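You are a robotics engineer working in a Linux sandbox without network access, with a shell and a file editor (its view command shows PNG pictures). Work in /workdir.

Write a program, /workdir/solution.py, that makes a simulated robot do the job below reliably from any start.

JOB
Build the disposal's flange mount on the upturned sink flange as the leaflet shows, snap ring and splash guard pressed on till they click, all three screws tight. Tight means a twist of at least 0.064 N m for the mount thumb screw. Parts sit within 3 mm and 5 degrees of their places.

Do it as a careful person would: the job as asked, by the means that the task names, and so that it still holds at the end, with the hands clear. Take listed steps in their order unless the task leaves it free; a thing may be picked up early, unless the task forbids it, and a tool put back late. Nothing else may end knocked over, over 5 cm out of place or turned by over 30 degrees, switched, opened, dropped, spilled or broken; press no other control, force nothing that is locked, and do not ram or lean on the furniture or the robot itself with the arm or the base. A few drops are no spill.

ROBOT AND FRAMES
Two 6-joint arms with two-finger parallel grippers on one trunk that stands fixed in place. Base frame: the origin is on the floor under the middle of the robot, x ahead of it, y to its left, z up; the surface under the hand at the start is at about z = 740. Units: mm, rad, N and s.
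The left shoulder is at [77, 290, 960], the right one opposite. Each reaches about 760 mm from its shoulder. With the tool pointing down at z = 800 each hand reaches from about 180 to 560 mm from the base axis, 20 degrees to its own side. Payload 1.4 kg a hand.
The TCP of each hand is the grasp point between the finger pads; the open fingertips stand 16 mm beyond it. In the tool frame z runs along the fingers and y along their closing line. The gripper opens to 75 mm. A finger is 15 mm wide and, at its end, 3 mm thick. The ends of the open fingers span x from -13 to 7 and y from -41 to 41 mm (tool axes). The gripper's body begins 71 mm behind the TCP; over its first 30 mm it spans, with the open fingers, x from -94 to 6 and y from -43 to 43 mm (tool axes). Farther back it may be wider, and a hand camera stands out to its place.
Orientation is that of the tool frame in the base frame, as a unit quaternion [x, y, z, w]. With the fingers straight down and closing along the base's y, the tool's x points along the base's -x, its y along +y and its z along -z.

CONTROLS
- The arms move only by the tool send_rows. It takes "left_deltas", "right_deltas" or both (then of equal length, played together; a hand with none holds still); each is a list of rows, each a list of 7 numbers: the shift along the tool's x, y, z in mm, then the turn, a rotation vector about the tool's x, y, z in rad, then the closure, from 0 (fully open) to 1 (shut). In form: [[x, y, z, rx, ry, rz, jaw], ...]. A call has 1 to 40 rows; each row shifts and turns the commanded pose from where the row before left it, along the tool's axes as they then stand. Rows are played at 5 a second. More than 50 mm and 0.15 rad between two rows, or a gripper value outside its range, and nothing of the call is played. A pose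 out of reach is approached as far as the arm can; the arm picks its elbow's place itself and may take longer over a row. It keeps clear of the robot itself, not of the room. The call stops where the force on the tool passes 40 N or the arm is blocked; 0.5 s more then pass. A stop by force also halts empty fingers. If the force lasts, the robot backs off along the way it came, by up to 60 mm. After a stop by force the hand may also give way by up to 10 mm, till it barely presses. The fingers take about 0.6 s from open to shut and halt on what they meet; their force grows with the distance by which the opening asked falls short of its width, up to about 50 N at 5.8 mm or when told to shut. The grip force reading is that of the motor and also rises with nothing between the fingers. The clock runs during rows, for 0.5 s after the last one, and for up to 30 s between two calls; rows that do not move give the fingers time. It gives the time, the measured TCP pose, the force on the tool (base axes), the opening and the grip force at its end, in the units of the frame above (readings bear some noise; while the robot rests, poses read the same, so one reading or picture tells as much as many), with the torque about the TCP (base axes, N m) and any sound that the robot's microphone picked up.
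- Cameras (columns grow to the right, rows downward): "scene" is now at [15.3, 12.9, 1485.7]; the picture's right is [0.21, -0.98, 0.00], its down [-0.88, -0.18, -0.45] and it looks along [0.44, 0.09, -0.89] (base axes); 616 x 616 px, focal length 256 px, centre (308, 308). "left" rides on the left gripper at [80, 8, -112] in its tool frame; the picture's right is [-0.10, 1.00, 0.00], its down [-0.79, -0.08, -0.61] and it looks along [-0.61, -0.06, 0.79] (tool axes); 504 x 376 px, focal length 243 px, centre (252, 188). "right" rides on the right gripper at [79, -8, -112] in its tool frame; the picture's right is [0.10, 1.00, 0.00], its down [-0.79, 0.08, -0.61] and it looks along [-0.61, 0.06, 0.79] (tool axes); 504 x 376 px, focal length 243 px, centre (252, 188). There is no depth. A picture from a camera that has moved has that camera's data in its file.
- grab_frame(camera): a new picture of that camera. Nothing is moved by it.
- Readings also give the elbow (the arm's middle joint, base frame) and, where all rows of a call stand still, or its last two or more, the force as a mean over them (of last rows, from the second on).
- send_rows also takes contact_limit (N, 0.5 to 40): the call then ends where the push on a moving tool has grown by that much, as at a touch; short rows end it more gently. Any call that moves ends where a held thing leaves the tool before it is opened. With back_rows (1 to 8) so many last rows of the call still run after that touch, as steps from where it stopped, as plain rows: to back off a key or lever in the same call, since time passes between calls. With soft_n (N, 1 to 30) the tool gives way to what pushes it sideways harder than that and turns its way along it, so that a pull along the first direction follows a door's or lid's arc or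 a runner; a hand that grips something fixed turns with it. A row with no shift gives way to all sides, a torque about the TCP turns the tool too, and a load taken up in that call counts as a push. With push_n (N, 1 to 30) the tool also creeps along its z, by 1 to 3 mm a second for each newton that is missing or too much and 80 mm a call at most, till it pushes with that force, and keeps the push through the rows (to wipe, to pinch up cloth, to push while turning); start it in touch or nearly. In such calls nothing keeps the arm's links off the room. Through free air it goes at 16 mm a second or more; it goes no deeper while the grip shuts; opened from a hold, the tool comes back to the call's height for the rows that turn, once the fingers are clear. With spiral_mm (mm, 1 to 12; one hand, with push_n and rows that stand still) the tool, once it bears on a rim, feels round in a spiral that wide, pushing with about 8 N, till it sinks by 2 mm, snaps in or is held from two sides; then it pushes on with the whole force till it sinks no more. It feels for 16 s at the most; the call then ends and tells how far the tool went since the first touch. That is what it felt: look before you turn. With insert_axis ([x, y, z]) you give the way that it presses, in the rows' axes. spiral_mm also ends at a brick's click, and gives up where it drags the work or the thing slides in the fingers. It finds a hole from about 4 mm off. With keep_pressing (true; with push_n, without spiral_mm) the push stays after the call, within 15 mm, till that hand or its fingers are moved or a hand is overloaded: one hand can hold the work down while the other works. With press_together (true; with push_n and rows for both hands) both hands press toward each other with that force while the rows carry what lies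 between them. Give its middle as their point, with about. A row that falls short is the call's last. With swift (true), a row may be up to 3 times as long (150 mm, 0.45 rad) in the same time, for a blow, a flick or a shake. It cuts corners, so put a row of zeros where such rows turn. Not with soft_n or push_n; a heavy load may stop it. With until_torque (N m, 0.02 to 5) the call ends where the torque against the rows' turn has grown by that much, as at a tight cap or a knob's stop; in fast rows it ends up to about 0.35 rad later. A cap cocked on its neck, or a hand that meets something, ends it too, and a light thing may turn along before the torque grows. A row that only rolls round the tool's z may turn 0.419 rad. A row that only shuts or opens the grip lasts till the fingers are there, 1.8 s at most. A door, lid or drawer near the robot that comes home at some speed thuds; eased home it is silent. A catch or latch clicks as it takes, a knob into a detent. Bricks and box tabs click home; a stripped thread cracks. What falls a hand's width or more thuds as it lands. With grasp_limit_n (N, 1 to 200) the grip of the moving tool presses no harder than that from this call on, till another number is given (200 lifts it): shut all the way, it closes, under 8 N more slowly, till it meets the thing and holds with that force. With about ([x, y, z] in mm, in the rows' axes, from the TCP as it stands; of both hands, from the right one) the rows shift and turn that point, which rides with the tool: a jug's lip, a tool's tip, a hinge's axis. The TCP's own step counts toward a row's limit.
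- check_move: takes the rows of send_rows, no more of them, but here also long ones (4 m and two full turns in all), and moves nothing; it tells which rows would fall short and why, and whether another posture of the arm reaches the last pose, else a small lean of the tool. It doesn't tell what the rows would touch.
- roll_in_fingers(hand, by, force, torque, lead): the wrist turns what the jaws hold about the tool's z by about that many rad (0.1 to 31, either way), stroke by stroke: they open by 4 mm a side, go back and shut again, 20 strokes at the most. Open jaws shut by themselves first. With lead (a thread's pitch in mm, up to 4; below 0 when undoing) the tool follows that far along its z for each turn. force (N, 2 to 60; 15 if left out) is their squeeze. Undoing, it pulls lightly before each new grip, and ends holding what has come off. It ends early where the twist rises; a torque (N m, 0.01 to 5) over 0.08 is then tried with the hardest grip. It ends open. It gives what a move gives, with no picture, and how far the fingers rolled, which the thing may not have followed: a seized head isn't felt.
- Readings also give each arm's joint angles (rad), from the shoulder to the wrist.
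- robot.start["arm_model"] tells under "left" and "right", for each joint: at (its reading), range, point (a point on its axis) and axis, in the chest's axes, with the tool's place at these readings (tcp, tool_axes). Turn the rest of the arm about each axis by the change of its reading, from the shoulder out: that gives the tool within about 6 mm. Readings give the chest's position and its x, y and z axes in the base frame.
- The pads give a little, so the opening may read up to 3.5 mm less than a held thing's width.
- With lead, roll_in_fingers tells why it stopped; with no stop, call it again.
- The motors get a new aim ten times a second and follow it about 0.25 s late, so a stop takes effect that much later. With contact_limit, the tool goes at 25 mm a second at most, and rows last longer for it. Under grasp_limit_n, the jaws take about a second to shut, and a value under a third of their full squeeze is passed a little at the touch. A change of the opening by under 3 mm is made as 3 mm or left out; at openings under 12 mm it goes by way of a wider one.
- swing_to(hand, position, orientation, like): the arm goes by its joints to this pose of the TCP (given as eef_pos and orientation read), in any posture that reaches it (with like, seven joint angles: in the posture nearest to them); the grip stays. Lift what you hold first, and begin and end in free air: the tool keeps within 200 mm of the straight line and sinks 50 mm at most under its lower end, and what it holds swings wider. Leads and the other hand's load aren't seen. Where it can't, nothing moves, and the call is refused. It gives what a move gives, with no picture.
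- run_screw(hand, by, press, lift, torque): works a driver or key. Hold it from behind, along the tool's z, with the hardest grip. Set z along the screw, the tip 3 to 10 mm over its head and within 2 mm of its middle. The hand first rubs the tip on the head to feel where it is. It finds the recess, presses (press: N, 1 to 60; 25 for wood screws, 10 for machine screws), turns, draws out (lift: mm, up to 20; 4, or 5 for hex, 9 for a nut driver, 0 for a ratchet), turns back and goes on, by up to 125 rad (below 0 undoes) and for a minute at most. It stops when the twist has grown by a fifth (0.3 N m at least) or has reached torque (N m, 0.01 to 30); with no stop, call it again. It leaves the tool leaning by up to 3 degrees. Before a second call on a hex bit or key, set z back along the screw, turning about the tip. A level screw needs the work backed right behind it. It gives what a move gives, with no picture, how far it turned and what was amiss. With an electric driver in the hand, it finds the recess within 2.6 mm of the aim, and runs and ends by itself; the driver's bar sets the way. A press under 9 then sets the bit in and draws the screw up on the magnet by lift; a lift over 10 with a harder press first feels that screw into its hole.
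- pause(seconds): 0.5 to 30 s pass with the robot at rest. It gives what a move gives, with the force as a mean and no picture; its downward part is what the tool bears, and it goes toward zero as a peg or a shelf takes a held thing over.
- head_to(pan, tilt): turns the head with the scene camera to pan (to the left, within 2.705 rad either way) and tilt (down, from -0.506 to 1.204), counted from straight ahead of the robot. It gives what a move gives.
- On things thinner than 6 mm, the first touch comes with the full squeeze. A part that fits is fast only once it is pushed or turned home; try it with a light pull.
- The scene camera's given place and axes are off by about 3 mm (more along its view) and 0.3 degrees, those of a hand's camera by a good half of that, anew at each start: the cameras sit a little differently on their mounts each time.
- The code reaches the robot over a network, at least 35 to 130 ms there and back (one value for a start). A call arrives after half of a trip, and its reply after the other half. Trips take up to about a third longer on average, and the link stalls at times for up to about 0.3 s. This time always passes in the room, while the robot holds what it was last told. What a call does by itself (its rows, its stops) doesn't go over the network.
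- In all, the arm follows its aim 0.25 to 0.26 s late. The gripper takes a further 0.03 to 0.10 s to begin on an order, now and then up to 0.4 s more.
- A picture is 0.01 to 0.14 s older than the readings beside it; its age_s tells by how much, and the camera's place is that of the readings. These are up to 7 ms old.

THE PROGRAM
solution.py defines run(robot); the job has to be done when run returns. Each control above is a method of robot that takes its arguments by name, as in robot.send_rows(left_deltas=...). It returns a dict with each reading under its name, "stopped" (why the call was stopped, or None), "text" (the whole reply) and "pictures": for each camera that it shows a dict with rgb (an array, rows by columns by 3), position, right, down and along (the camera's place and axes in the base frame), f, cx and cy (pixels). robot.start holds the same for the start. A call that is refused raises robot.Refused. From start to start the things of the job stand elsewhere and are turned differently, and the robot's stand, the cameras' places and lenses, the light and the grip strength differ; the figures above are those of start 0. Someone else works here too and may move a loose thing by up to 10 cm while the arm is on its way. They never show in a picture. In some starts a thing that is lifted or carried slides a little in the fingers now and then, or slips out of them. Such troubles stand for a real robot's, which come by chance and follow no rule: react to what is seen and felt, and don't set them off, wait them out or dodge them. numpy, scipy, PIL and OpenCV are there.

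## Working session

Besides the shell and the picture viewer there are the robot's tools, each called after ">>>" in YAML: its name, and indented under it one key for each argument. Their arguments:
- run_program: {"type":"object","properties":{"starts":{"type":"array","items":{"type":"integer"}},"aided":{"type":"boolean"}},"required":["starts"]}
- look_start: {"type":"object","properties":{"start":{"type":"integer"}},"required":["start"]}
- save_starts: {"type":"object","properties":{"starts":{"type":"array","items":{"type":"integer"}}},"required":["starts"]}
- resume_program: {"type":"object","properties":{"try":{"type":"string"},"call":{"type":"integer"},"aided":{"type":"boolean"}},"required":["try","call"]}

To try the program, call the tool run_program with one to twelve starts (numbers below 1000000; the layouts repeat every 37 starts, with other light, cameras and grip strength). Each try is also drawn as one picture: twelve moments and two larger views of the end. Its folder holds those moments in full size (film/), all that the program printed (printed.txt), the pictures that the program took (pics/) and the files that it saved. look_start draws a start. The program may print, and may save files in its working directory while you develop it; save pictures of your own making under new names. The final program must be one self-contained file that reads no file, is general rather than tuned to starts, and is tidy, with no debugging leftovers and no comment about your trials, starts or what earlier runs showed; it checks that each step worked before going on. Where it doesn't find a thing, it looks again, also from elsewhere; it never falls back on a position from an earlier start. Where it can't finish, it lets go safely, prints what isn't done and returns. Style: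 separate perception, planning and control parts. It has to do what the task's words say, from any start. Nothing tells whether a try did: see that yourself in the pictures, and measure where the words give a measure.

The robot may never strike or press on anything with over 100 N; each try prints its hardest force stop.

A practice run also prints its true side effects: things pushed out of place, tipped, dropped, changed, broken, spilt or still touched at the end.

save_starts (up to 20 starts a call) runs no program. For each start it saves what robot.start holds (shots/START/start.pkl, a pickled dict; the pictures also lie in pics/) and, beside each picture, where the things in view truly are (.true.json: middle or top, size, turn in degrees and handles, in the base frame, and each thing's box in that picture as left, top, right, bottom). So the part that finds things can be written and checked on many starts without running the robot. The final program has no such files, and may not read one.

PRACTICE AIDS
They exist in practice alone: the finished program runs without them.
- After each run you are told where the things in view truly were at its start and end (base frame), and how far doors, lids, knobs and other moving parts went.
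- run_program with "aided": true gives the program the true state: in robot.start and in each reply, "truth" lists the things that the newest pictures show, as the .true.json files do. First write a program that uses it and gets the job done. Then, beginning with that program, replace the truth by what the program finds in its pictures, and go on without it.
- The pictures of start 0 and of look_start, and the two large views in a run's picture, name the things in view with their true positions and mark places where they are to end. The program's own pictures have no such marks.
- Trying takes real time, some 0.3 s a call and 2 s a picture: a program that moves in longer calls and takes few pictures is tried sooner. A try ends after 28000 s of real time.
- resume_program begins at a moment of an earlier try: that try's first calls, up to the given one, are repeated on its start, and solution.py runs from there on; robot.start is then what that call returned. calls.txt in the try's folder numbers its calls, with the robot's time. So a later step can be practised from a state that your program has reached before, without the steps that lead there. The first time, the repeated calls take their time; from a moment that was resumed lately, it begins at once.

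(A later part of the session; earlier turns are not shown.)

```bash
cd /workdir; sed -n '/CHECKPOINT put in screw 1/,$p' runs/047_start22/out.txt | grep -v settle | cut -c1-210 | head -90
```

```text
 424 CHECKPOINT put in screw 1 t=552
 424    pull [0. 0. 0.]
 424    lug 210.0 turn 0.0
 424    ring to go 0.0
 424    pull [0. 0. 0.]
 431       found thumb screw sup 0.94 merit 0.94 [362.1 -308.6 748.1 | yaw -0.0 tilt -0.7,0.1] TRUE (344 -306 748 y-93 t0) (394 -309 748 y-93 t0) (444 -312 748 y-93 t0)
 431    plan right 0.04581160969013398 [0.0 -1.0 55.5 | yaw -90.0 tilt -0.0,0.0] turned False
 436       refit thumb screw sup 0.87 first 0.87 share 1.00 [363.6 -308.9 747.6 | yaw 0.0 tilt -0.2,0.5] TRUE (344 -306 748 y-93 t0) (394 -309 748 y-93 t0) (444 -312 748 y-93 t0)
 439       refit thumb screw sup 0.92 first 0.92 share 1.00 [363.5 -308.1 749.2 | yaw 0.0 tilt -0.1,0.9] TRUE (344 -306 748 y-93 t0) (394 -309 748 y-93 t0) (444 -312 748 y-93 t0)
 447       refit thumb screw sup 0.90 first 0.90 share 1.00 [363.4 -308.1 749.8 | yaw 0.0 tilt -0.0,1.3] TRUE (344 -306 748 y-93 t0) (394 -309 748 y-93 t0) (444 -312 748 y-93 t0)
 447    before grip miss [ 0.29 -0.15  0.46]
 448    gripped 18.5
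 452       held thumb screw open 18.1 sup 0.52 slid [-2.41  0.01 -0.98 -0.25 -2.92  0.  ] 
 452    goal 29.999999999999996 0.0
 457       held thumb screw open 18.1 sup 0.59 slid [ 2.13  1.27  0.48 -1.37  2.67  0.  ] TRUE (-47 -31 78 y136 t4)
 457       board sup 0.97 merit 0.94 [427.2 60.0 740.0 | yaw -8.0 tilt -0.0,-0.3] TRUE (405 60 740 y-7 t0)
 457       lugs sup 0.71 key 0.71 rival 0.23 n 1 [-0.5 -0.6 40.1 | yaw 0.5 tilt 0.0,-0.0] TRUE (-1 -1 40 y0 t0)
 467       held thumb screw open 18.1 sup 0.65 slid [-0.11 -1.77 -0.19 -0.39 -0.1   0.  ] TRUE (-52 -26 56 y136 t3)
 467       track sup 0.94 share 0.68 key 0.99 [427.1 59.8 739.4 | yaw -7.9 tilt -0.0,-0.3] TRUE (405 60 740 y-7 t0)
 467       lugs sup 0.71 key 0.66 rival 0.23 n 1 [-0.4 -0.8 40.1 | yaw 0.4 tilt 0.0,-0.0] TRUE (-1 -1 40 y0 t0)
 467    over [-3.6 -3.4 64.1 | yaw -0.0 tilt 1.2,2.9] f [-0.1 -0.3  4.3]
 477       held thumb screw open 18.1 sup 0.61 slid [-1.92 -2.94 -0.01  1.43 -2.48  0.  ] TRUE (-56 -28 50 y136 t7)
 477       track sup 0.94 share 0.68 key 0.99 [427.2 60.1 739.6 | yaw -7.9 tilt -0.0,-0.4] TRUE (405 60 740 y-7 t0)
 477       lugs sup 0.76 key 0.74 rival 0.23 n 1 [-0.2 -0.7 40.1 | yaw 0.6 tilt 0.0,-0.0] TRUE (0 -0 40 y0 t0)
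 477    over [-0.5 -3.9 57.3 | yaw -0.1 tilt 1.4,2.5] f [0.3 1.1 5.4]
 487       held thumb screw open 18.1 sup 0.63 slid [-0.6  -1.45 -0.92  1.39 -0.59  0.  ] TRUE (-55 -29 50 y136 t11)
 487       track sup 0.95 share 0.68 key 0.99 [426.6 60.1 739.3 | yaw -7.9 tilt 0.0,-0.3] TRUE (405 60 740 y-7 t0)
 487       lugs sup 0.76 key 0.69 rival 0.23 n 1 [0.1 -0.5 40.1 | yaw 0.7 tilt 0.0,-0.0] TRUE (0 -0 40 y1 t0)
 487    over [1.1 2.1 57.7 | yaw 0.3 tilt 0.0,-2.1] f [1.1 1.1 5.6]
 497       held thumb screw open 18.1 sup 0.68 slid [-2.43 -1.79 -0.66  0.1  -2.99  0.  ] TRUE (-58 -26 50 y135 t17)
 497       track sup 0.95 share 0.67 key 0.99 [427.0 59.7 739.6 | yaw -8.0 tilt -0.0,-0.3] TRUE (405 60 740 y-7 t0)
 497       lugs sup 0.79 key 0.76 rival 0.23 n 1 [0.1 -0.6 40.1 | yaw 0.7 tilt 0.0,-0.0] TRUE (0 -0 40 y1 t0)
 497    over [0.0 -3.0 56.4 | yaw 0.1 tilt -1.5,2.8] f [-0.2 -0.7  1.3]
 500       held thumb screw open 18.1 sup 0.52 slid [ 2.36 -0.75  0.05  0.88  3.01  0.  ] TRUE (-56 -28 48 y134 t23)
 500       track sup 0.96 share 0.69 key 0.99 [426.5 60.2 739.4 | yaw -7.8 tilt 0.0,-0.3] TRUE (405 60 740 y-7 t0)
 500       lugs sup 0.72 key 0.61 rival 0.23 n 1 [0.2 -0.5 40.1 | yaw 0.5 tilt -0.0,-0.0] TRUE (0 -0 40 y1 t0)
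 500    over [1.5 9.5 54.4 | yaw -0.0 tilt 1.0,-7.1] f [0.9 1.3 4.2]
 509       held thumb screw open 18.1 sup 0.47 slid [ 2.33  1.51  0.19 -0.9   3.01  0.  ] TRUE (-64 -21 54 y133 t30)
 509       track sup 0.94 share 0.68 key 0.99 [427.3 59.7 739.9 | yaw -8.0 tilt -0.0,-0.3] TRUE (405 60 740 y-7 t0)
 509       lugs sup 0.79 key 0.78 rival 0.23 n 1 [0.2 -0.5 40.1 | yaw 0.7 tilt 0.0,-0.0] TRUE (0 -0 40 y1 t0)
 509    over [0.7 -0.6 57.7 | yaw 0.0 tilt -0.8,-3.1] f [0.8 0.1 0.2]
 517       held thumb screw open 18.1 sup 0.45 slid [-2.04 -0.39 -0.29  0.18 -2.6   0.  ] TRUE (-63 -20 56 y133 t33)
 517       track sup 0.93 share 0.67 key 0.99 [427.1 59.8 739.8 | yaw -7.9 tilt 0.0,-0.2] TRUE (405 60 740 y-7 t0)
 517       lugs sup 0.76 key 0.76 rival 0.23 n 1 [0.2 -0.6 40.1 | yaw 0.5 tilt 0.0,-0.0] TRUE (0 -0 40 y1 t0)
 517    over [-2.0 -5.7 60.9 | yaw 0.1 tilt 1.5,5.6] f [ 0.6 -0.4  0. ]
 523       held thumb screw open 18.1 sup 0.50 slid [ 2.06 -0.    0.07  0.11  2.69  0.  ] TRUE (-62 -22 54 y133 t27)
 523       track sup 0.94 share 0.69 key 0.99 [427.0 59.9 739.9 | yaw -7.9 tilt -0.0,-0.3] TRUE (405 60 740 y-7 t0)
 523       lugs sup 0.76 key 0.64 rival 0.23 n 1 [0.1 -0.5 40.1 | yaw 0.6 tilt 0.0,-0.0] TRUE (0 -0 40 y1 t0)
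 523    over [-0.4 2.0 58.6 | yaw -0.1 tilt 0.0,-5.3] f [0.6 0.4 0.2]
 526       sway [-0.4 -0.4 -0.6]
 528       held thumb screw open 18.1 sup 0.58 slid [-0.08 -0.86 -0.14  0.6  -0.07 -0.  ] TRUE (-65 -21 54 y132 t32)
 528       track sup 0.92 share 0.65 key 0.99 [427.4 59.7 740.0 | yaw -7.9 tilt -0.1,-0.3] TRUE (405 60 740 y-7 t0)
 528       lugs sup 0.81 key 0.81 rival 0.23 n 1 [0.2 -0.6 40.1 | yaw 0.6 tilt 0.0,-0.0] TRUE (0 -0 40 y1 t0)
 528    over [-0.8 -4.6 58.5 | yaw -0.1 tilt 0.3,2.7] f [0.6 0.1 0.4]
 531       held thumb screw open 18.1 sup 0.53 slid [-0.48 -0.59 -0.27  0.62 -0.56 -0.  ] TRUE (-64 -22 42 y133 t30)
 531       track sup 0.92 share 0.65 key 0.99 [427.2 59.4 740.0 | yaw -8.0 tilt -0.1,-0.3] TRUE (405 60 740 y-7 t0)
 531       lugs sup 0.84 key 0.83 rival 0.23 n 1 [0.2 -0.6 40.1 | yaw 0.7 tilt 0.0,-0.0] TRUE (0 -0 40 y1 t0)
 531    over [-0.1 -3.2 47.4 | yaw -0.2 tilt -0.0,0.7] f [0.3 0.8 0.9]
 531    attempts 2
 536       board sup 0.96 merit 0.90 [427.2 59.3 739.9 | yaw -7.9 tilt 0.0,-0.2] TRUE (405 60 740 y-7 t0)
 536       lugs sup 0.48 key 0.40 rival 0.30 n 17 [0.2 -0.4 40.1 | yaw 0.6 tilt -0.0,-0.0] TRUE (0 -0 40 y1 t0)
 536       mounted thumb screw sup 0.37 share 0.84 [-48.2 -29.0 44.8 | yaw -149.4 tilt 1.8,-0.0] TRUE (-66 -22 28 y134 t47)
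 536 TROUBLE the thumb screw does not sit in its place mount_screw
 542       board sup 0.91 merit 0.91 [429.3 59.6 739.9 | yaw -7.6 tilt -0.1,0.1] TRUE (405 60 740 y-7 t0)
 545       board sup 0.91 merit 0.91 [428.6 58.9 740.0 | yaw -7.5 tilt -0.0,0.2] TRUE (405 60 740 y-7 t0)
 547       board sup 0.91 merit 0.91 [429.0 58.8 740.2 | yaw -7.5 tilt -0.1,0.2] TRUE (405 60 740 y-7 t0)
 547       lugs sup 0.60 key 0.52 rival 0.38 n 17 [-0.4 0.1 40.0 | yaw 0.2 tilt -0.0,0.0] TRUE (0 -0 40 y1 t0)
 547       mounted thumb screw sup 0.51 share 0.85 [-48.5 -27.9 48.7 | yaw -149.8 tilt 0.5,1.3] TRUE (-66 -22 28 y134 t47)
 547 CHECKPOINT tighten screw 1 t=715
 547    lug 210.0 turn 0.0
 547    ring to go 0.0
 547    strokes left 0 27
 552       board sup 0.96 merit 0.92 [428.1 59.1 740.1 | yaw -7.6 tilt 0.0,-0.1] TRUE (405 60 740 y-7 t0)
 552       lugs sup 0.61 key 0.56 rival 0.24 n 17 [-0.1 -0.6 40.1 | yaw 0.8 tilt -0.0,-0.0] TRUE (0 -0 40 y1 t0)
 552       mounted thumb screw sup 0.42 share 0.82 [-48.7 -29.6 46.7 | yaw -149.2 tilt -0.9,-0.9] TRUE (-66 -22 28 y134 t47)
 556       track sup 0.97 share 0.64 key 0.97 [428.4 59.5 740.3 | yaw -7.5 tilt -0.1,-0.2] TRUE (405 60 740 y-7 t0)
 556       lugs sup 0.58 key 0.52 rival 0.28 n 17 [-0.1 -0.7 40.1 | yaw 0.8 tilt -0.1,-0.0] TRUE (0 -0 40 y1 t0)
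 556       mounted thumb screw sup 0.43 share 0.86 [-48.4 -29.2 48.1 | yaw -149.2 tilt -0.5,0.4] TRUE (-66 -22 28 y134 t47)
 556    before stroke miss [0.48 0.47 0.9 ] fix [0. 0. 0.]
 557 TROUBLE a thumb screw's head is not between the fingers tighten
 562       board sup 0.92 merit 0.92 [429.5 59.3 739.9 | yaw -7.4 tilt -0.2,0.2] TRUE (405 60 740 y-7 t0)
 562    lug 210.0 turn 0.0
 562    ring to go 0.0
 562    strokes left 0 27
 567       board sup 0.96 merit 0.92 [427.7 58.8 740.3 | yaw -7.5 tilt -0.1,-0.0] TRUE (405 60 740 y-7 t0)
 567       lugs sup 0.61 key 0.56 rival 0.24 n 17 [-0.1 -0.6 40.0 | yaw 0.8 tilt -0.0,-0.0] TRUE (0 -0 40 y1 t0)
 567       mounted thumb screw sup 0.46 share 0.84 [-48.6 -28.9 47.9 | yaw -149.2 tilt -0.4,0.5] TRUE (-66 -22 28 y134 t47)
 573       track sup 0.95 share 0.65 key 0.97 [428.1 59.2 740.0 | yaw -7.5 tilt -0.0,-0.0] TRUE (405 60 740 y-7 t0)
 573       lugs sup 0.55 key 0.48 rival 0.28 n 17 [0.1 -0.7 40.1 | yaw 0.6 tilt -0.0,0.0] TRUE (0 -0 40 y1 t0)
 573       mounted thumb screw sup 0.44 share 0.86 [-48.2 -29.1 47.6 | yaw -149.4 tilt -0.8,0.4] TRUE (-66 -22 28 y134 t47)
```

```bash
cd /workdir; ls; wc -l src/*.py dev/*.py; cat mk.sh; ls runs | tail -30
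```

```text
__pycache__
dev
m.png
m2.png
mk.sh
pics
runs
shots
solution.py
src
start0
    89 src/a_geometry.py
   235 src/b_shapes.py
   155 src/c_view.py
   171 src/d_find.py
   133 src/e_bench.py
   154 src/g_arm.py
   315 src/h_plan.py
   210 src/k_hand.py
   297 src/m_job.py
   390 src/n_steps.py
   121 dev/base.py
    21 dev/cal.py
    36 dev/cal2.py
    55 dev/devtools.py
    17 dev/e1.py
    30 dev/e2.py
    26 dev/e3.py
    16 dev/e4.py
    33 dev/e5.py
     5 dev/ed.py
    40 dev/fing.py
    80 dev/fit.py
    78 dev/geo.py
    29 dev/kin.py
    48 dev/lib.py
    15 dev/mont.py
    18 dev/pm.py
    13 dev/s1.py
    14 dev/s2.py
    14 dev/s3.py
    52 dev/s4.py
    13 dev/s5.py
    14 dev/s6.py
    12 dev/s7.py
    15 dev/s8.py
    12 dev/t.py
    25 dev/t10.py
     9 dev/t11.py
    28 dev/t12.py
    11 dev/t13.py
    19 dev/t14.py
    19 dev/t15.py
    27 dev/t2.py
    10 dev/t3.py
    14 dev/t4.py
    20 dev/t5.py
    10 dev/t6.py
    23 dev/t7.py
    27 dev/t8.py
    11 dev/t9.py
    12 dev/tab.py
    13 dev/top.py
    20 dev/viz.py
    23 dev/vm.py
    21 dev/x_body.py
    15 dev/x_osc.py
    17 dev/x_spiral.py
    15 dev/z2.py
    33 dev/zoom.py
    12 dev/zz.py
  3410 total
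#!/bin/sh
# mk.sh [STOP [RESUME]] : development build
cd /workdir; cat src/[a-y]_*.py dev/devtools.py > solution.py
echo "STOP = ${1:-99}; RESUME = '${2}'" >> solution.py
[ -n "$3" ] && cat "$3" >> solution.py
python3 -m py_compile solution.py && echo built
044_start4
044_start6
044_start7
044_start8
044_start9
045_start13
046_start1
046_start10
046_start11
046_start12
046_start13
046_start14
046_start15
046_start16
046_start18
046_start20
046_start31
046_start5
047_start16
047_start17
047_start19
047_start21
047_start22
047_start23
047_start24
047_start25
047_start26
047_start27
047_start28
047_start29
```

```bash
cd /workdir; cat src/a_geometry.py src/b_shapes.py src/c_view.py
```

```text
"""Builds the disposal's flange mount on the upturned sink flange.

Units are mm, rad and N. A pose is a 4 x 4 matrix. The parts of this file:
geometry, perception, planning, control, and the job itself.
"""
import itertools
import math
from dataclasses import dataclass
from typing import Optional, Sequence

import cv2
import numpy as np
from scipy.spatial.transform import Rotation

# ======================================================================
# Geometry
# ======================================================================

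TABLE = 740.0
UP = np.array([0.0, 0.0, 1.0])
DEG = math.pi / 180


def rotation(vector):
    return cv2.Rodrigues(np.array(vector, float))[0]


def rotation_vector(matrix):
    return Rotation.from_matrix(matrix[:3, :3]).as_rotvec()


def pose(matrix=np.eye(3), place=(0, 0, 0)):
    result = np.eye(4)
    result[:3, :3], result[:3, 3] = matrix[:3, :3], place
    return result


def shift(x, y, z):
    return pose(place=(x, y, z))


def turn(x=0.0, y=0.0, z=0.0):
    return pose(rotation((x, y, z)))


def level(x, y, z, yaw):
    return pose(rotation((0, 0, yaw)), (x, y, z))


def inverse(frame):
    return pose(frame[:3, :3].T, -frame[:3, :3].T @ frame[:3, 3])


def apply(frame, points):
    return np.asarray(points, float) @ frame[:3, :3].T + frame[:3, 3]


def nudged(frame, step):
    """The frame, shifted by step[:3] and turned about its origin by step[3:]."""
    return pose(rotation(step[3:]) @ frame[:3, :3], frame[:3, 3] + step[:3])


def offset(frame, origin):
    """The step that nudges origin to frame."""
    return np.r_[frame[:3, 3] - origin[:3, 3], rotation_vector(frame[:3, :3] @ origin[:3, :3].T)]


def yaw_of(frame):
    return math.atan2(frame[1, 0] - frame[0, 1], frame[0, 0] + frame[1, 1])


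def laid(frame, height):
    """The frame, made level at a height."""
    return level(*frame[:2, 3], height, yaw_of(frame))


def tilt_of(frame):
    return math.acos(min(1.0, abs(frame[2, 2])))


def wrap(angle, period=2 * math.pi):
    return (angle + period / 2) % period - period / 2


def norm(vector):
    return float(np.linalg.norm(vector))


DOWN = turn(y=math.pi)


# ======================================================================
# Perception: what the things look like
# ======================================================================

# How an edge differs from its outside, in brightness, warmth and greenness.
ANY, BRIGHT, DARK = (0, 0, 0), (1, 0, 0), (-1, 0, 0)
WARM, COOL, NOT_GREEN, BLACK = (0, 1, 0), (0, -1, 0), (0, 0, -1), (-0.8, 0, -0.6)
# An edge counts always, where its wall faces the camera, or where it faces away.
ALWAYS, FRONT, BACK = 0, 1, -1


class Shape:
    """Points on a thing's edges, and the solid rings that may hide them.

    Key edges belong to the marks that tell how the thing is turned; folds counts the turns that look alike.
    """

    def __init__(self, folds=0):
        self.rows, self.posts, self.solids, self.tabs = np.zeros((0, 14)), [], [], []
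        self.folds, self.mark, self.skin = folds, None, None

    def _add(self, points, tangents, normals, look, side, key):
        tail = np.tile([*look, side, key], (len(points), 1))
        self.rows = np.vstack([self.rows, np.hstack([points, tangents, normals, tail])])

    def circle(self, radius, z, look, side=ALWAYS, centre=(0, 0), hole=False, key=False):
        count = max(12, int(round(radius)) * 2)
        angle = np.arange(count) * 2 * math.pi / count
        out = np.c_[np.cos(angle), np.sin(angle), 0 * angle]
        self._add(radius * out + [*centre, z], np.cross(UP, out), -out if hole else out, look, side, key)

    def line(self, start, end, normal, look, side=ALWAYS, count=5, key=False):
        start, end = np.array(start, float), np.array(end, float)
        share = (np.arange(count)[:, None] + 1) / (count + 1)
        ones = np.ones((count, 1))
        self._add(start + share * (end - start), ones * (end - start) / norm(end - start),
                  ones * normal, look, side, key)

    def square(self, half, z, look, side, count=20):
        for out in (-1, 1):
            self.line((out * half, -half, z), (out * half, half, z), (out, 0, 0), look, side, count)
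            self.line((-half, out * half, z), (half, out * half, z), (0, out, 0), look, side, count)

    def wall(self, radius, bottom, top, look, **options):
        """The outline of a round wall: its foot in front and its top behind."""
        self.circle(radius, bottom, look, FRONT, **options)
        self.circle(radius, top, look, BACK, **options)

    def post(self, radius, bottom, top, look, centre=(0, 0), count=5, key=False):
        """An upright cylinder, whose side edges depend on the viewpoint."""
        self.posts.append((np.array(centre, float), radius, bottom, top, look, count, key))

    def solid(self, inner, outer, bottom, top, centre=(0, 0)):
        self.solids.append((np.array(centre, float), inner, outer, bottom, top))

    def colour(self, radius, z, low, high):
        """A circle on the thing's face, and the bounds of the brightness, warmth and greenness there."""
        angle = np.arange(36) * 10 * DEG
        self.skin = np.c_[radius * np.cos(angle), radius * np.sin(angle), z + 0 * angle], low, high

    def hides(self, points, eye, slack=0.3, count=None):
        hidden, ray = np.zeros(len(points), bool), eye - points
        rise = np.where(np.abs(ray[:, 2]) < 1e-6, 1e-6, ray[:, 2])
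        for centre, inner, outer, bottom, top in self.solids[:count]:
            a, b = (bottom + slack - points[:, 2]) / rise, (top - slack - points[:, 2]) / rise
            enter, leave = np.maximum(np.minimum(a, b), 0), np.minimum(np.maximum(a, b), 1)
            start, run = points[:, :2] - centre, ray[:, :2]
            closest = np.clip(-(start * run).sum(1) / ((run * run).sum(1) + 1e-9), enter, leave)
            near, first, last = (np.hypot(*(start + run * t[:, None]).T) for t in (closest, enter, leave))
            hidden |= (leave > enter) & (near < outer - slack) & (np.maximum(first, last) > inner + slack)
        return hidden

    def gap(self, points):
        """The least distance of these points from the thing."""
        least = math.inf
        for centre, inner, outer, bottom, top in self.solids + self.tabs:
            radius, z = np.hypot(*(points[:, :2] - centre).T), points[:, 2]
            least = min(least, np.hypot(radius - radius.clip(inner, outer), z - z.clip(bottom, top)).min())
        return least

    def edges(self, eye):
        """The rows of the edge points that can be seen from eye."""
        sides = Shape()
        for centre, radius, bottom, top, look, count, key in self.posts:
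            towards = eye[:2] - centre
            if norm(towards) > 3 * radius:
                for sign in (-1, 1):
                    angle = math.atan2(towards[1], towards[0]) + sign * math.acos(radius / norm(towards))
                    out = np.array([math.cos(angle), math.sin(angle)])
                    foot = centre + radius * out
                    sides.line((*foot, bottom), (*foot, top), (*out, 0), look, count=count, key=key)
        rows = np.vstack([self.rows, sides.rows])
        facing = ((eye - rows[:, :3]) * rows[:, 6:9]).sum(1)
        return rows[(rows[:, 12] * facing >= 0) & ~self.hides(rows[:, :3], eye)]


NECK_RADIUS, NECK_BORE, NECK_TOP = 42.0, 38.75, 74.0
LUG_RING, LUG_TOP = 56.7, 16.0
LUG_ANGLES = np.array([90, 210, 330]) * DEG
SCREW_LENGTH, HEAD_FOOT, SEATED_SCREW = 50.5, 42.0, 41.5
GREY = (0.42, -0.1, -0.04), (1.0, 0.13, 0.09)


def board_shape():
    shape = Shape(folds=4)
    shape.square(100, 30, WARM, BACK)
    shape.square(99.9, -0.4, WARM, FRONT, count=10)
    shape.square(82.1, 32.4, COOL, BACK)
    shape.square(81.85, 31.2, COOL, FRONT)
    shape.circle(NECK_BORE, NECK_TOP - 0.8, BRIGHT, hole=True, key=True)
    shape.solid(NECK_BORE, NECK_RADIUS, 30, NECK_TOP - 0.8)
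    shape.solid(-1, 100, 0, 30)
    return shape


def tabbed_ring_shape(inner, outer, half_width, tab_inner, tab_outer, height, look, colours):
    """A flat ring with an upright tab on its x axis."""
    shape, thickness, middle = Shape(folds=1), 2.8, (tab_inner + tab_outer) / 2
    shape.wall(outer, 0, thickness, look)
    shape.wall(inner, 0, thickness, look, hole=True)
    shape.solid(inner, outer, 0, thickness)
    section = [(middle, z) for z in np.arange(4, height - 0.5, 1.0)]
    for sign in (-1, 1):
        y, out = sign * half_width, (0, sign, 0)
        shape.line((middle, y, thickness), (middle, y, height), out, look, count=4, key=True)
        if tab_inner > outer:
            shape.line((outer, y, 0), (tab_outer, y, 0), out, look, FRONT, key=True)
            shape.line((outer, y, thickness), (tab_inner, y, thickness), out, look, BACK, key=True)
            section += [(r, 1.5) for r in np.linspace(outer + 3, middle, 5)]
    shape.line((tab_outer, -half_width, height), (tab_outer, half_width, height), (1, 0, 0), look, BACK, key=True)
    shape.line((tab_inner, -half_width, height), (tab_inner, half_width, height), (-1, 0, 0), look, BACK, key=True)
    shape.tabs.append((np.array([middle, 0]), -1, half_width, 0, height))
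    shape.mark = np.array(section), 0.0, half_width / middle
    shape.colour((inner + outer) / 2, thickness, *colours)
    return shape


def backup_ring_shape():
    shape = Shape()
    shape.circle(68.4, 12.3, ANY)
    shape.circle(64.8, 12.3, ANY, FRONT, hole=True)
    shape.circle(64.8, 2.5, ANY, FRONT, hole=True)
    shape.wall(43.15, 1.1, 2.4, ANY, hole=True)
    shape.solid(43.15, 68.4, 0, 2.4)
    shape.solid(64.8, 68.4, 0, 12.3)
    shape.colour(50, 2.5, *GREY)
    return shape


def add_screw(shape, centre, tip, key=False):
    """Adds a screw's head, shank and collar to a shape."""
    collar, foot, top = tip + 17, tip + HEAD_FOOT, tip + SCREW_LENGTH
    shape.circle(9.55, top + 0.1, ANY, centre=centre, key=key)
    shape.circle(9.6, foot - 0.4, ANY, FRONT, centre, key=key)
    shape.post(9.7, foot, top, ANY, centre, 3, key)
    shape.post(2.85, collar, foot, ANY, centre, 7, key)
    shape.circle(5, collar, ANY, centre=centre, key=key)
    shape.solid(-1, 9.7, foot, top, centre)
    shape.solid(-1, 2.8, tip, top, centre)
    shape.solid(-1, 5, collar - 2, collar, centre)


def mounting_ring_shape(screws=()):
    """The ring with any screws in it, each given by its lug's angle and the height of its tip over the ring's underside."""
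    shape, top = Shape(folds=3), LUG_TOP - 0.7
    centres = LUG_RING * np.c_[np.cos(LUG_ANGLES), np.sin(LUG_ANGLES)]
    shape.wall(50.3, 0.3, top, WARM)
    shape.circle(50.4, top + 0.2, BRIGHT, FRONT)
    shape.wall(42.6, 1, top, WARM, hole=True)
    shape.circle(42.5, top - 0.8, BRIGHT, FRONT, hole=True)
    shape.solid(42.6, 50.3, 0, top)
    for centre in centres:
        shape.wall(6.8, 0.5, top, WARM, centre=centre, key=True)
        shape.circle(6.85, top, BRIGHT, FRONT, centre, key=True)
        shape.wall(3.35, top - 1.1, top - 0.1, BRIGHT, centre=centre, hole=True, key=True)
        shape.post(6.7, 0, top, WARM, centre, count=3, key=True)
        shape.solid(4.2, 6.8, 0, top, centre)
    places = shape.rows[:, :2]
    off_wall = np.linalg.norm(places, axis=1) > 51.1
    off_lugs = np.linalg.norm(places[:, None] - centres, axis=2).min(1) > 7.5
    shape.rows = shape.rows[np.where(shape.rows[:, 13] > 0, off_wall, off_lugs)]
    for lug, tip in screws:
        add_screw(shape, LUG_RING * np.array([math.cos(lug), math.sin(lug)]), tip, key=True)
    section = [(r, z) for r in (53, 55, 58, 60) for z in (top, 10, 5)]
    shape.mark = np.array(section), LUG_ANGLES[0], 6 / LUG_RING
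    shape.colour(46.5, top, (0.4, 0.07, 0.025), (1.0, 0.4, 0.15))
    return shape


def guard_shape():
    shape = Shape(folds=8)
    shape.wall(42.5, 8, 11.2, BLACK)
    shape.circle(38.2, 21, BLACK, BACK)
    shape.circle(38.2, 21, BRIGHT, FRONT)
    shape.circle(33, 21, BRIGHT, FRONT, hole=True)
    shape.circle(33, 3.5, DARK, FRONT, hole=True)
    shape.wall(5.4, 0, 3.5, ANY, hole=True)
    shape.solid(33, 38.2, 0, 21)
    shape.solid(33, 42.5, 8, 11.2)
    shape.solid(5.4, 33, 0, 3.5)
    shape.colour(20, 3.5, (0.15, -0.1, -0.07), (0.54, 0.14, 0.04))
    return shape


def screw_shape(sleeve=False):
    shape = Shape()
    add_screw(shape, (0, 0), 0)
    if sleeve:
        shape.post(7.3, -3, 15, BLACK)
        shape.wall(7.3, -3, 15, BLACK)
    else:
        shape.post(2.9, 0, 15, ANY, count=6)
        shape.circle(2.7, 0, ANY, FRONT)
    shape.colour(5, SCREW_LENGTH, *GREY)
    return shape


BOARD, BACKUP_RING, MOUNTING_RING, GUARD = board_shape(), backup_ring_shape(), mounting_ring_shape(), guard_shape()
GASKET = tabbed_ring_shape(42.4, 60.0, 8.1, 72.6, 75.8, 16, WARM, ((0.45, 0.17, -0.2), (1.0, 0.5, -0.05)))
SNAP_RING = tabbed_ring_shape(42.55, 46.8, 7.2, 45, 48.3, 14.5, BLACK, ((0.15, -0.13, -0.07), (0.85, 0.12, 0.12)))
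SCREW, SCREW_IN_SLEEVE = screw_shape(), screw_shape(sleeve=True)


def finger_shape(opening):
    shape = Shape()
    for sign in (-1, 1):
        def at(x, y, z):
            return x, sign * (opening / 2 + y), z
        shape.line(at(6.6, 2.08, 14), at(6.4, 6.21, -8), (0, sign, 0), DARK, count=12)
        shape.line(at(6.6, 7.34, -14), at(6.6, 20.35, -45), (0, sign, 0), DARK, count=12)
        shape.line(at(-16.3, -0.28, 0), at(-44, 1.67, -30), (0, -sign, 0), DARK, count=12)
        shape.line(at(4.6, 0.3, 16.4), at(4.6, 2.2, 16.4), (0.8, 0, 0.6), DARK, count=3)
    return shape


# ======================================================================
# Perception: pictures and edge fits
# ======================================================================

# The left hand's outline in its own picture, with the jaws open and shut.
HAND_OPEN = np.array([(188, 160), (165, 190), (95, 252), (82, 274), (130, 345), (150, 376), (370, 376),
                      (410, 335), (446, 276), (412, 230), (340, 175), (317, 149), (313, 165), (328, 262),
                      (258, 268), (258, 300), (194, 300), (194, 175)], float)
HAND_SHUT = np.array([(250, 155), (238, 182), (188, 245), (148, 278), (130, 345), (150, 376), (385, 376),
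                      (398, 335), (385, 290), (312, 238), (264, 182), (253, 155), (250, 170), (252, 262),
                      (252, 268), (252, 300), (252, 300), (252, 170)], float)


class View:
    """A hand camera's picture with the camera's pose."""

    def __init__(self, picture, camera, side, opening):
        self.camera, self.focal = camera, picture["f"]
        self.middle = np.array([picture["cx"], picture["cy"]], float)
        image = cv2.GaussianBlur(picture["rgb"].astype(np.float32), (0, 0), 0.6)
        red, green, blue = cv2.split(image)
        total = red + green + blue + 30
        self.channels = np.dstack([np.sqrt(total / 765), (red - blue) / total,
                                   (1.5 * green - 0.75 * (red + blue)) / total])
        self.size = np.array(image.shape[1::-1])
        outline = HAND_SHUT + (HAND_OPEN - HAND_SHUT) * opening / 75
        if side == "right":
            outline = outline * [-1, 1] + [self.size[0], 0]
        hand = cv2.fillPoly(np.zeros(image.shape[:2], np.uint8), [outline.round().astype(np.int32)], 1)
        self.blocked = cv2.dilate(hand, cv2.getStructuringElement(cv2.MORPH_ELLIPSE, (11, 11))) > 0
        self.blocked[:3] = self.blocked[-3:] = self.blocked[:, :3] = self.blocked[:, -3:] = True

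    @property
    def eye(self):
        return self.camera[:3, 3]

    def project(self, points):
        local = (points - self.eye) @ self.camera[:3, :3]
        depth = np.where(local[..., 2:] > 10, local[..., 2:], 1e-3)
        return local[..., :2] / depth * self.focal + self.middle

    def ground(self, pixels, height):
        """Where the rays through these pixels meet a level; far away where they do not."""
        rays = np.concatenate([(pixels - self.middle) / self.focal, np.ones_like(pixels[..., :1])], -1)
        rays = rays @ self.camera[:3, :3].T
        return self.eye + rays * (height - self.eye[2]) / np.minimum(rays[..., 2:], -1e-3)

    def shows(self, pixels):
        index = np.clip(pixels, 0, self.size - 1).astype(int)
        return ~self.blocked[index[..., 1], index[..., 0]]

    def sample(self, pixels):
        return cv2.remap(self.channels, np.clip(pixels - 0.5, -9, 999).astype(np.float32), None,
                         cv2.INTER_CUBIC, borderMode=cv2.BORDER_REPLICATE)

    def sees(self, points, others=()):
        """Which points are hidden neither by the hand nor by the others, given as shapes with their poses."""
        seen = self.shows(self.project(points))
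        for other, place in others:
            back = inverse(place)
            seen &= ~other.hides(apply(back, points), apply(back, self.eye), slack=-1.0)
        return seen

    def expect(self, shape, frame, others=(), clip=True):
        """The edge points in view: their rows, pixels and outward directions."""
        rows = shape.edges(apply(inverse(frame), self.eye))
        if clip:
            rows = rows[self.sees(apply(frame, rows[:, :3]), others)]
        points = apply(frame, rows[:, :3])
        pixels = self.project(points)
        along = self.project(points + 0.1 * rows[:, 3:6] @ frame[:3, :3].T) - pixels
        outside = self.project(points + 0.1 * rows[:, 6:9] @ frame[:3, :3].T) - pixels
        out = along[:, ::-1] * [1, -1] / (np.linalg.norm(along, axis=1, keepdims=True) + 1e-12)
        return rows, pixels, out * np.where((out * outside).sum(1, keepdims=True) < 0, -1, 1)

    def find_edges(self, looks, pixels, out, spread):
        """For each point, the distance to the likeliest edge across it, and a weight."""
        if not len(pixels):
            return np.zeros(0), np.zeros(0)
        reach = math.ceil(2.5 * spread) + 1.5
        steps = np.arange(-reach, reach + 0.1, 0.5)
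        grid = pixels[:, None] + steps[None, :, None] * out[:, None]
        beside = (out[:, ::-1] * [1, -1])[:, None]
        profile = sum(self.sample(grid + k * beside) for k in (-1, 0, 1)) / 3
        change = profile[:, :-2] - profile[:, 2:]
        edge = np.where(looks.any(1)[:, None], (change * looks[:, None]).sum(2), np.linalg.norm(change, axis=2))
        before, here, after, steps = edge[:, :-2], edge[:, 1:-1], edge[:, 2:], steps[2:-2]
        peak = (here >= before) & (here > after) & (here > 0.01)
        merit = np.where(peak, np.sqrt(np.abs(here)) * np.exp(-0.5 * (steps / spread) ** 2), 0)
        best = (np.arange(len(pixels)), merit.argmax(1))
        bend = np.minimum(before[best] - 2 * here[best] + after[best], -1e-9)
        distance = steps[best[1]] + np.clip(0.25 * (before[best] - after[best]) / bend, -0.5, 0.5)
        return distance, np.where(merit[best] > 0, np.minimum(1, here[best] / 0.035), 0)

    def sensitivity(self, points, out, origin):
        """How the points move across their edges as their thing is nudged."""
        local = (points - self.eye) @ self.camera[:3, :3]
        gain = np.c_[out, -(out * local[:, :2]).sum(1) / local[:, 2]] * self.focal / local[:, 2:]
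        gain = gain @ self.camera[:3, :3].T
        return np.c_[gain, np.cross(points - origin, gain)]


class Fit:
    """A fitted pose, its information matrix, and the shares of its edges and key edges that the picture bears out."""

    def __init__(self, view, shape, frame, information, agrees, keys):
        self.view, self.shape, self.frame, self.information = view, shape, frame, information
        self.support = agrees.mean() if len(agrees) else 0.0
        self.keyed = agrees[keys].sum() / max(12, keys.sum())
        self.share = len(agrees) / max(1, len(shape.edges(apply(inverse(frame), view.eye))))
        self.merit = self.support * min(1.0, 1.3 * self.share) ** 0.5

    def colour(self, others=(), percentile=50):
        """The face's brightness at this percentile, with its middling warmth and greenness."""
        points = apply(self.frame, self.shape.skin[0])
        points = points[self.view.sees(points, others)]
        if not len(points):
            return np.full(3, -9.0)
        samples = self.view.sample(self.view.project(points)[None])[0]
        return np.r_[np.percentile(samples[:, 0], percentile), np.median(samples[:, 1:], 0)]

    def has_colour(self, others=()):
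        colour, (_, low, high) = self.colour(others), self.shape.skin
        return bool(np.all((low <= colour) & (colour <= high)))


def fit_shape(view, shape, frame, leeway, spreads=(4, 2.5, 1.5, 1, 1), others=(), prior=None, pivot=None, keys=True):
    """Fits a shape to the picture's edges.

    Leeway is the spread of the three shifts and three turns away from the prior pose, along and about
    the axes of the pivot. Without keys, the marks that depend on the thing's turn are left out.
    """
    prior = frame if prior is None else prior
    pivot = shift(*prior[:3, 3]) if pivot is None else pivot
    axes, lever = pivot[:3, :3].T, pivot[:3, 3] - prior[:3, 3]
    motion = np.block([[axes, axes @ np.cross(np.eye(3), lever).T], [0 * axes, axes]])
    stiffness = motion.T @ np.diag(1 / np.array(leeway, float) ** 2) @ motion
    for spread in spreads:
        rows, pixels, out = view.expect(shape, frame, others)
        used = (rows[:, 13] == 0) | keys
        rows, pixels, out = rows[used], pixels[used], out[used]
        distance, strength = view.find_edges(rows[:, 9:12], pixels, out, spread)
        target = pixels + distance[:, None] * out
        scale = max(0.35, 0.35 * spread)
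        for _ in range(3):
            points = apply(frame, rows[:, :3])
            miss = ((target - view.project(points)) * out).sum(1)
            weight = strength / (1 + (miss / scale) ** 2) / (2 * scale) ** 2
            slope = view.sensitivity(points, out, frame[:3, 3])
            information = slope.T @ (slope * weight[:, None])
            pull = slope.T @ (weight * miss) + stiffness @ offset(prior, frame)
            frame = nudged(frame, np.linalg.solve(information + stiffness, pull))
    return Fit(view, shape, frame, information, (strength > 0.3) * np.exp(-0.5 * (miss / 0.7) ** 2), rows[:, 13] > 0)
```

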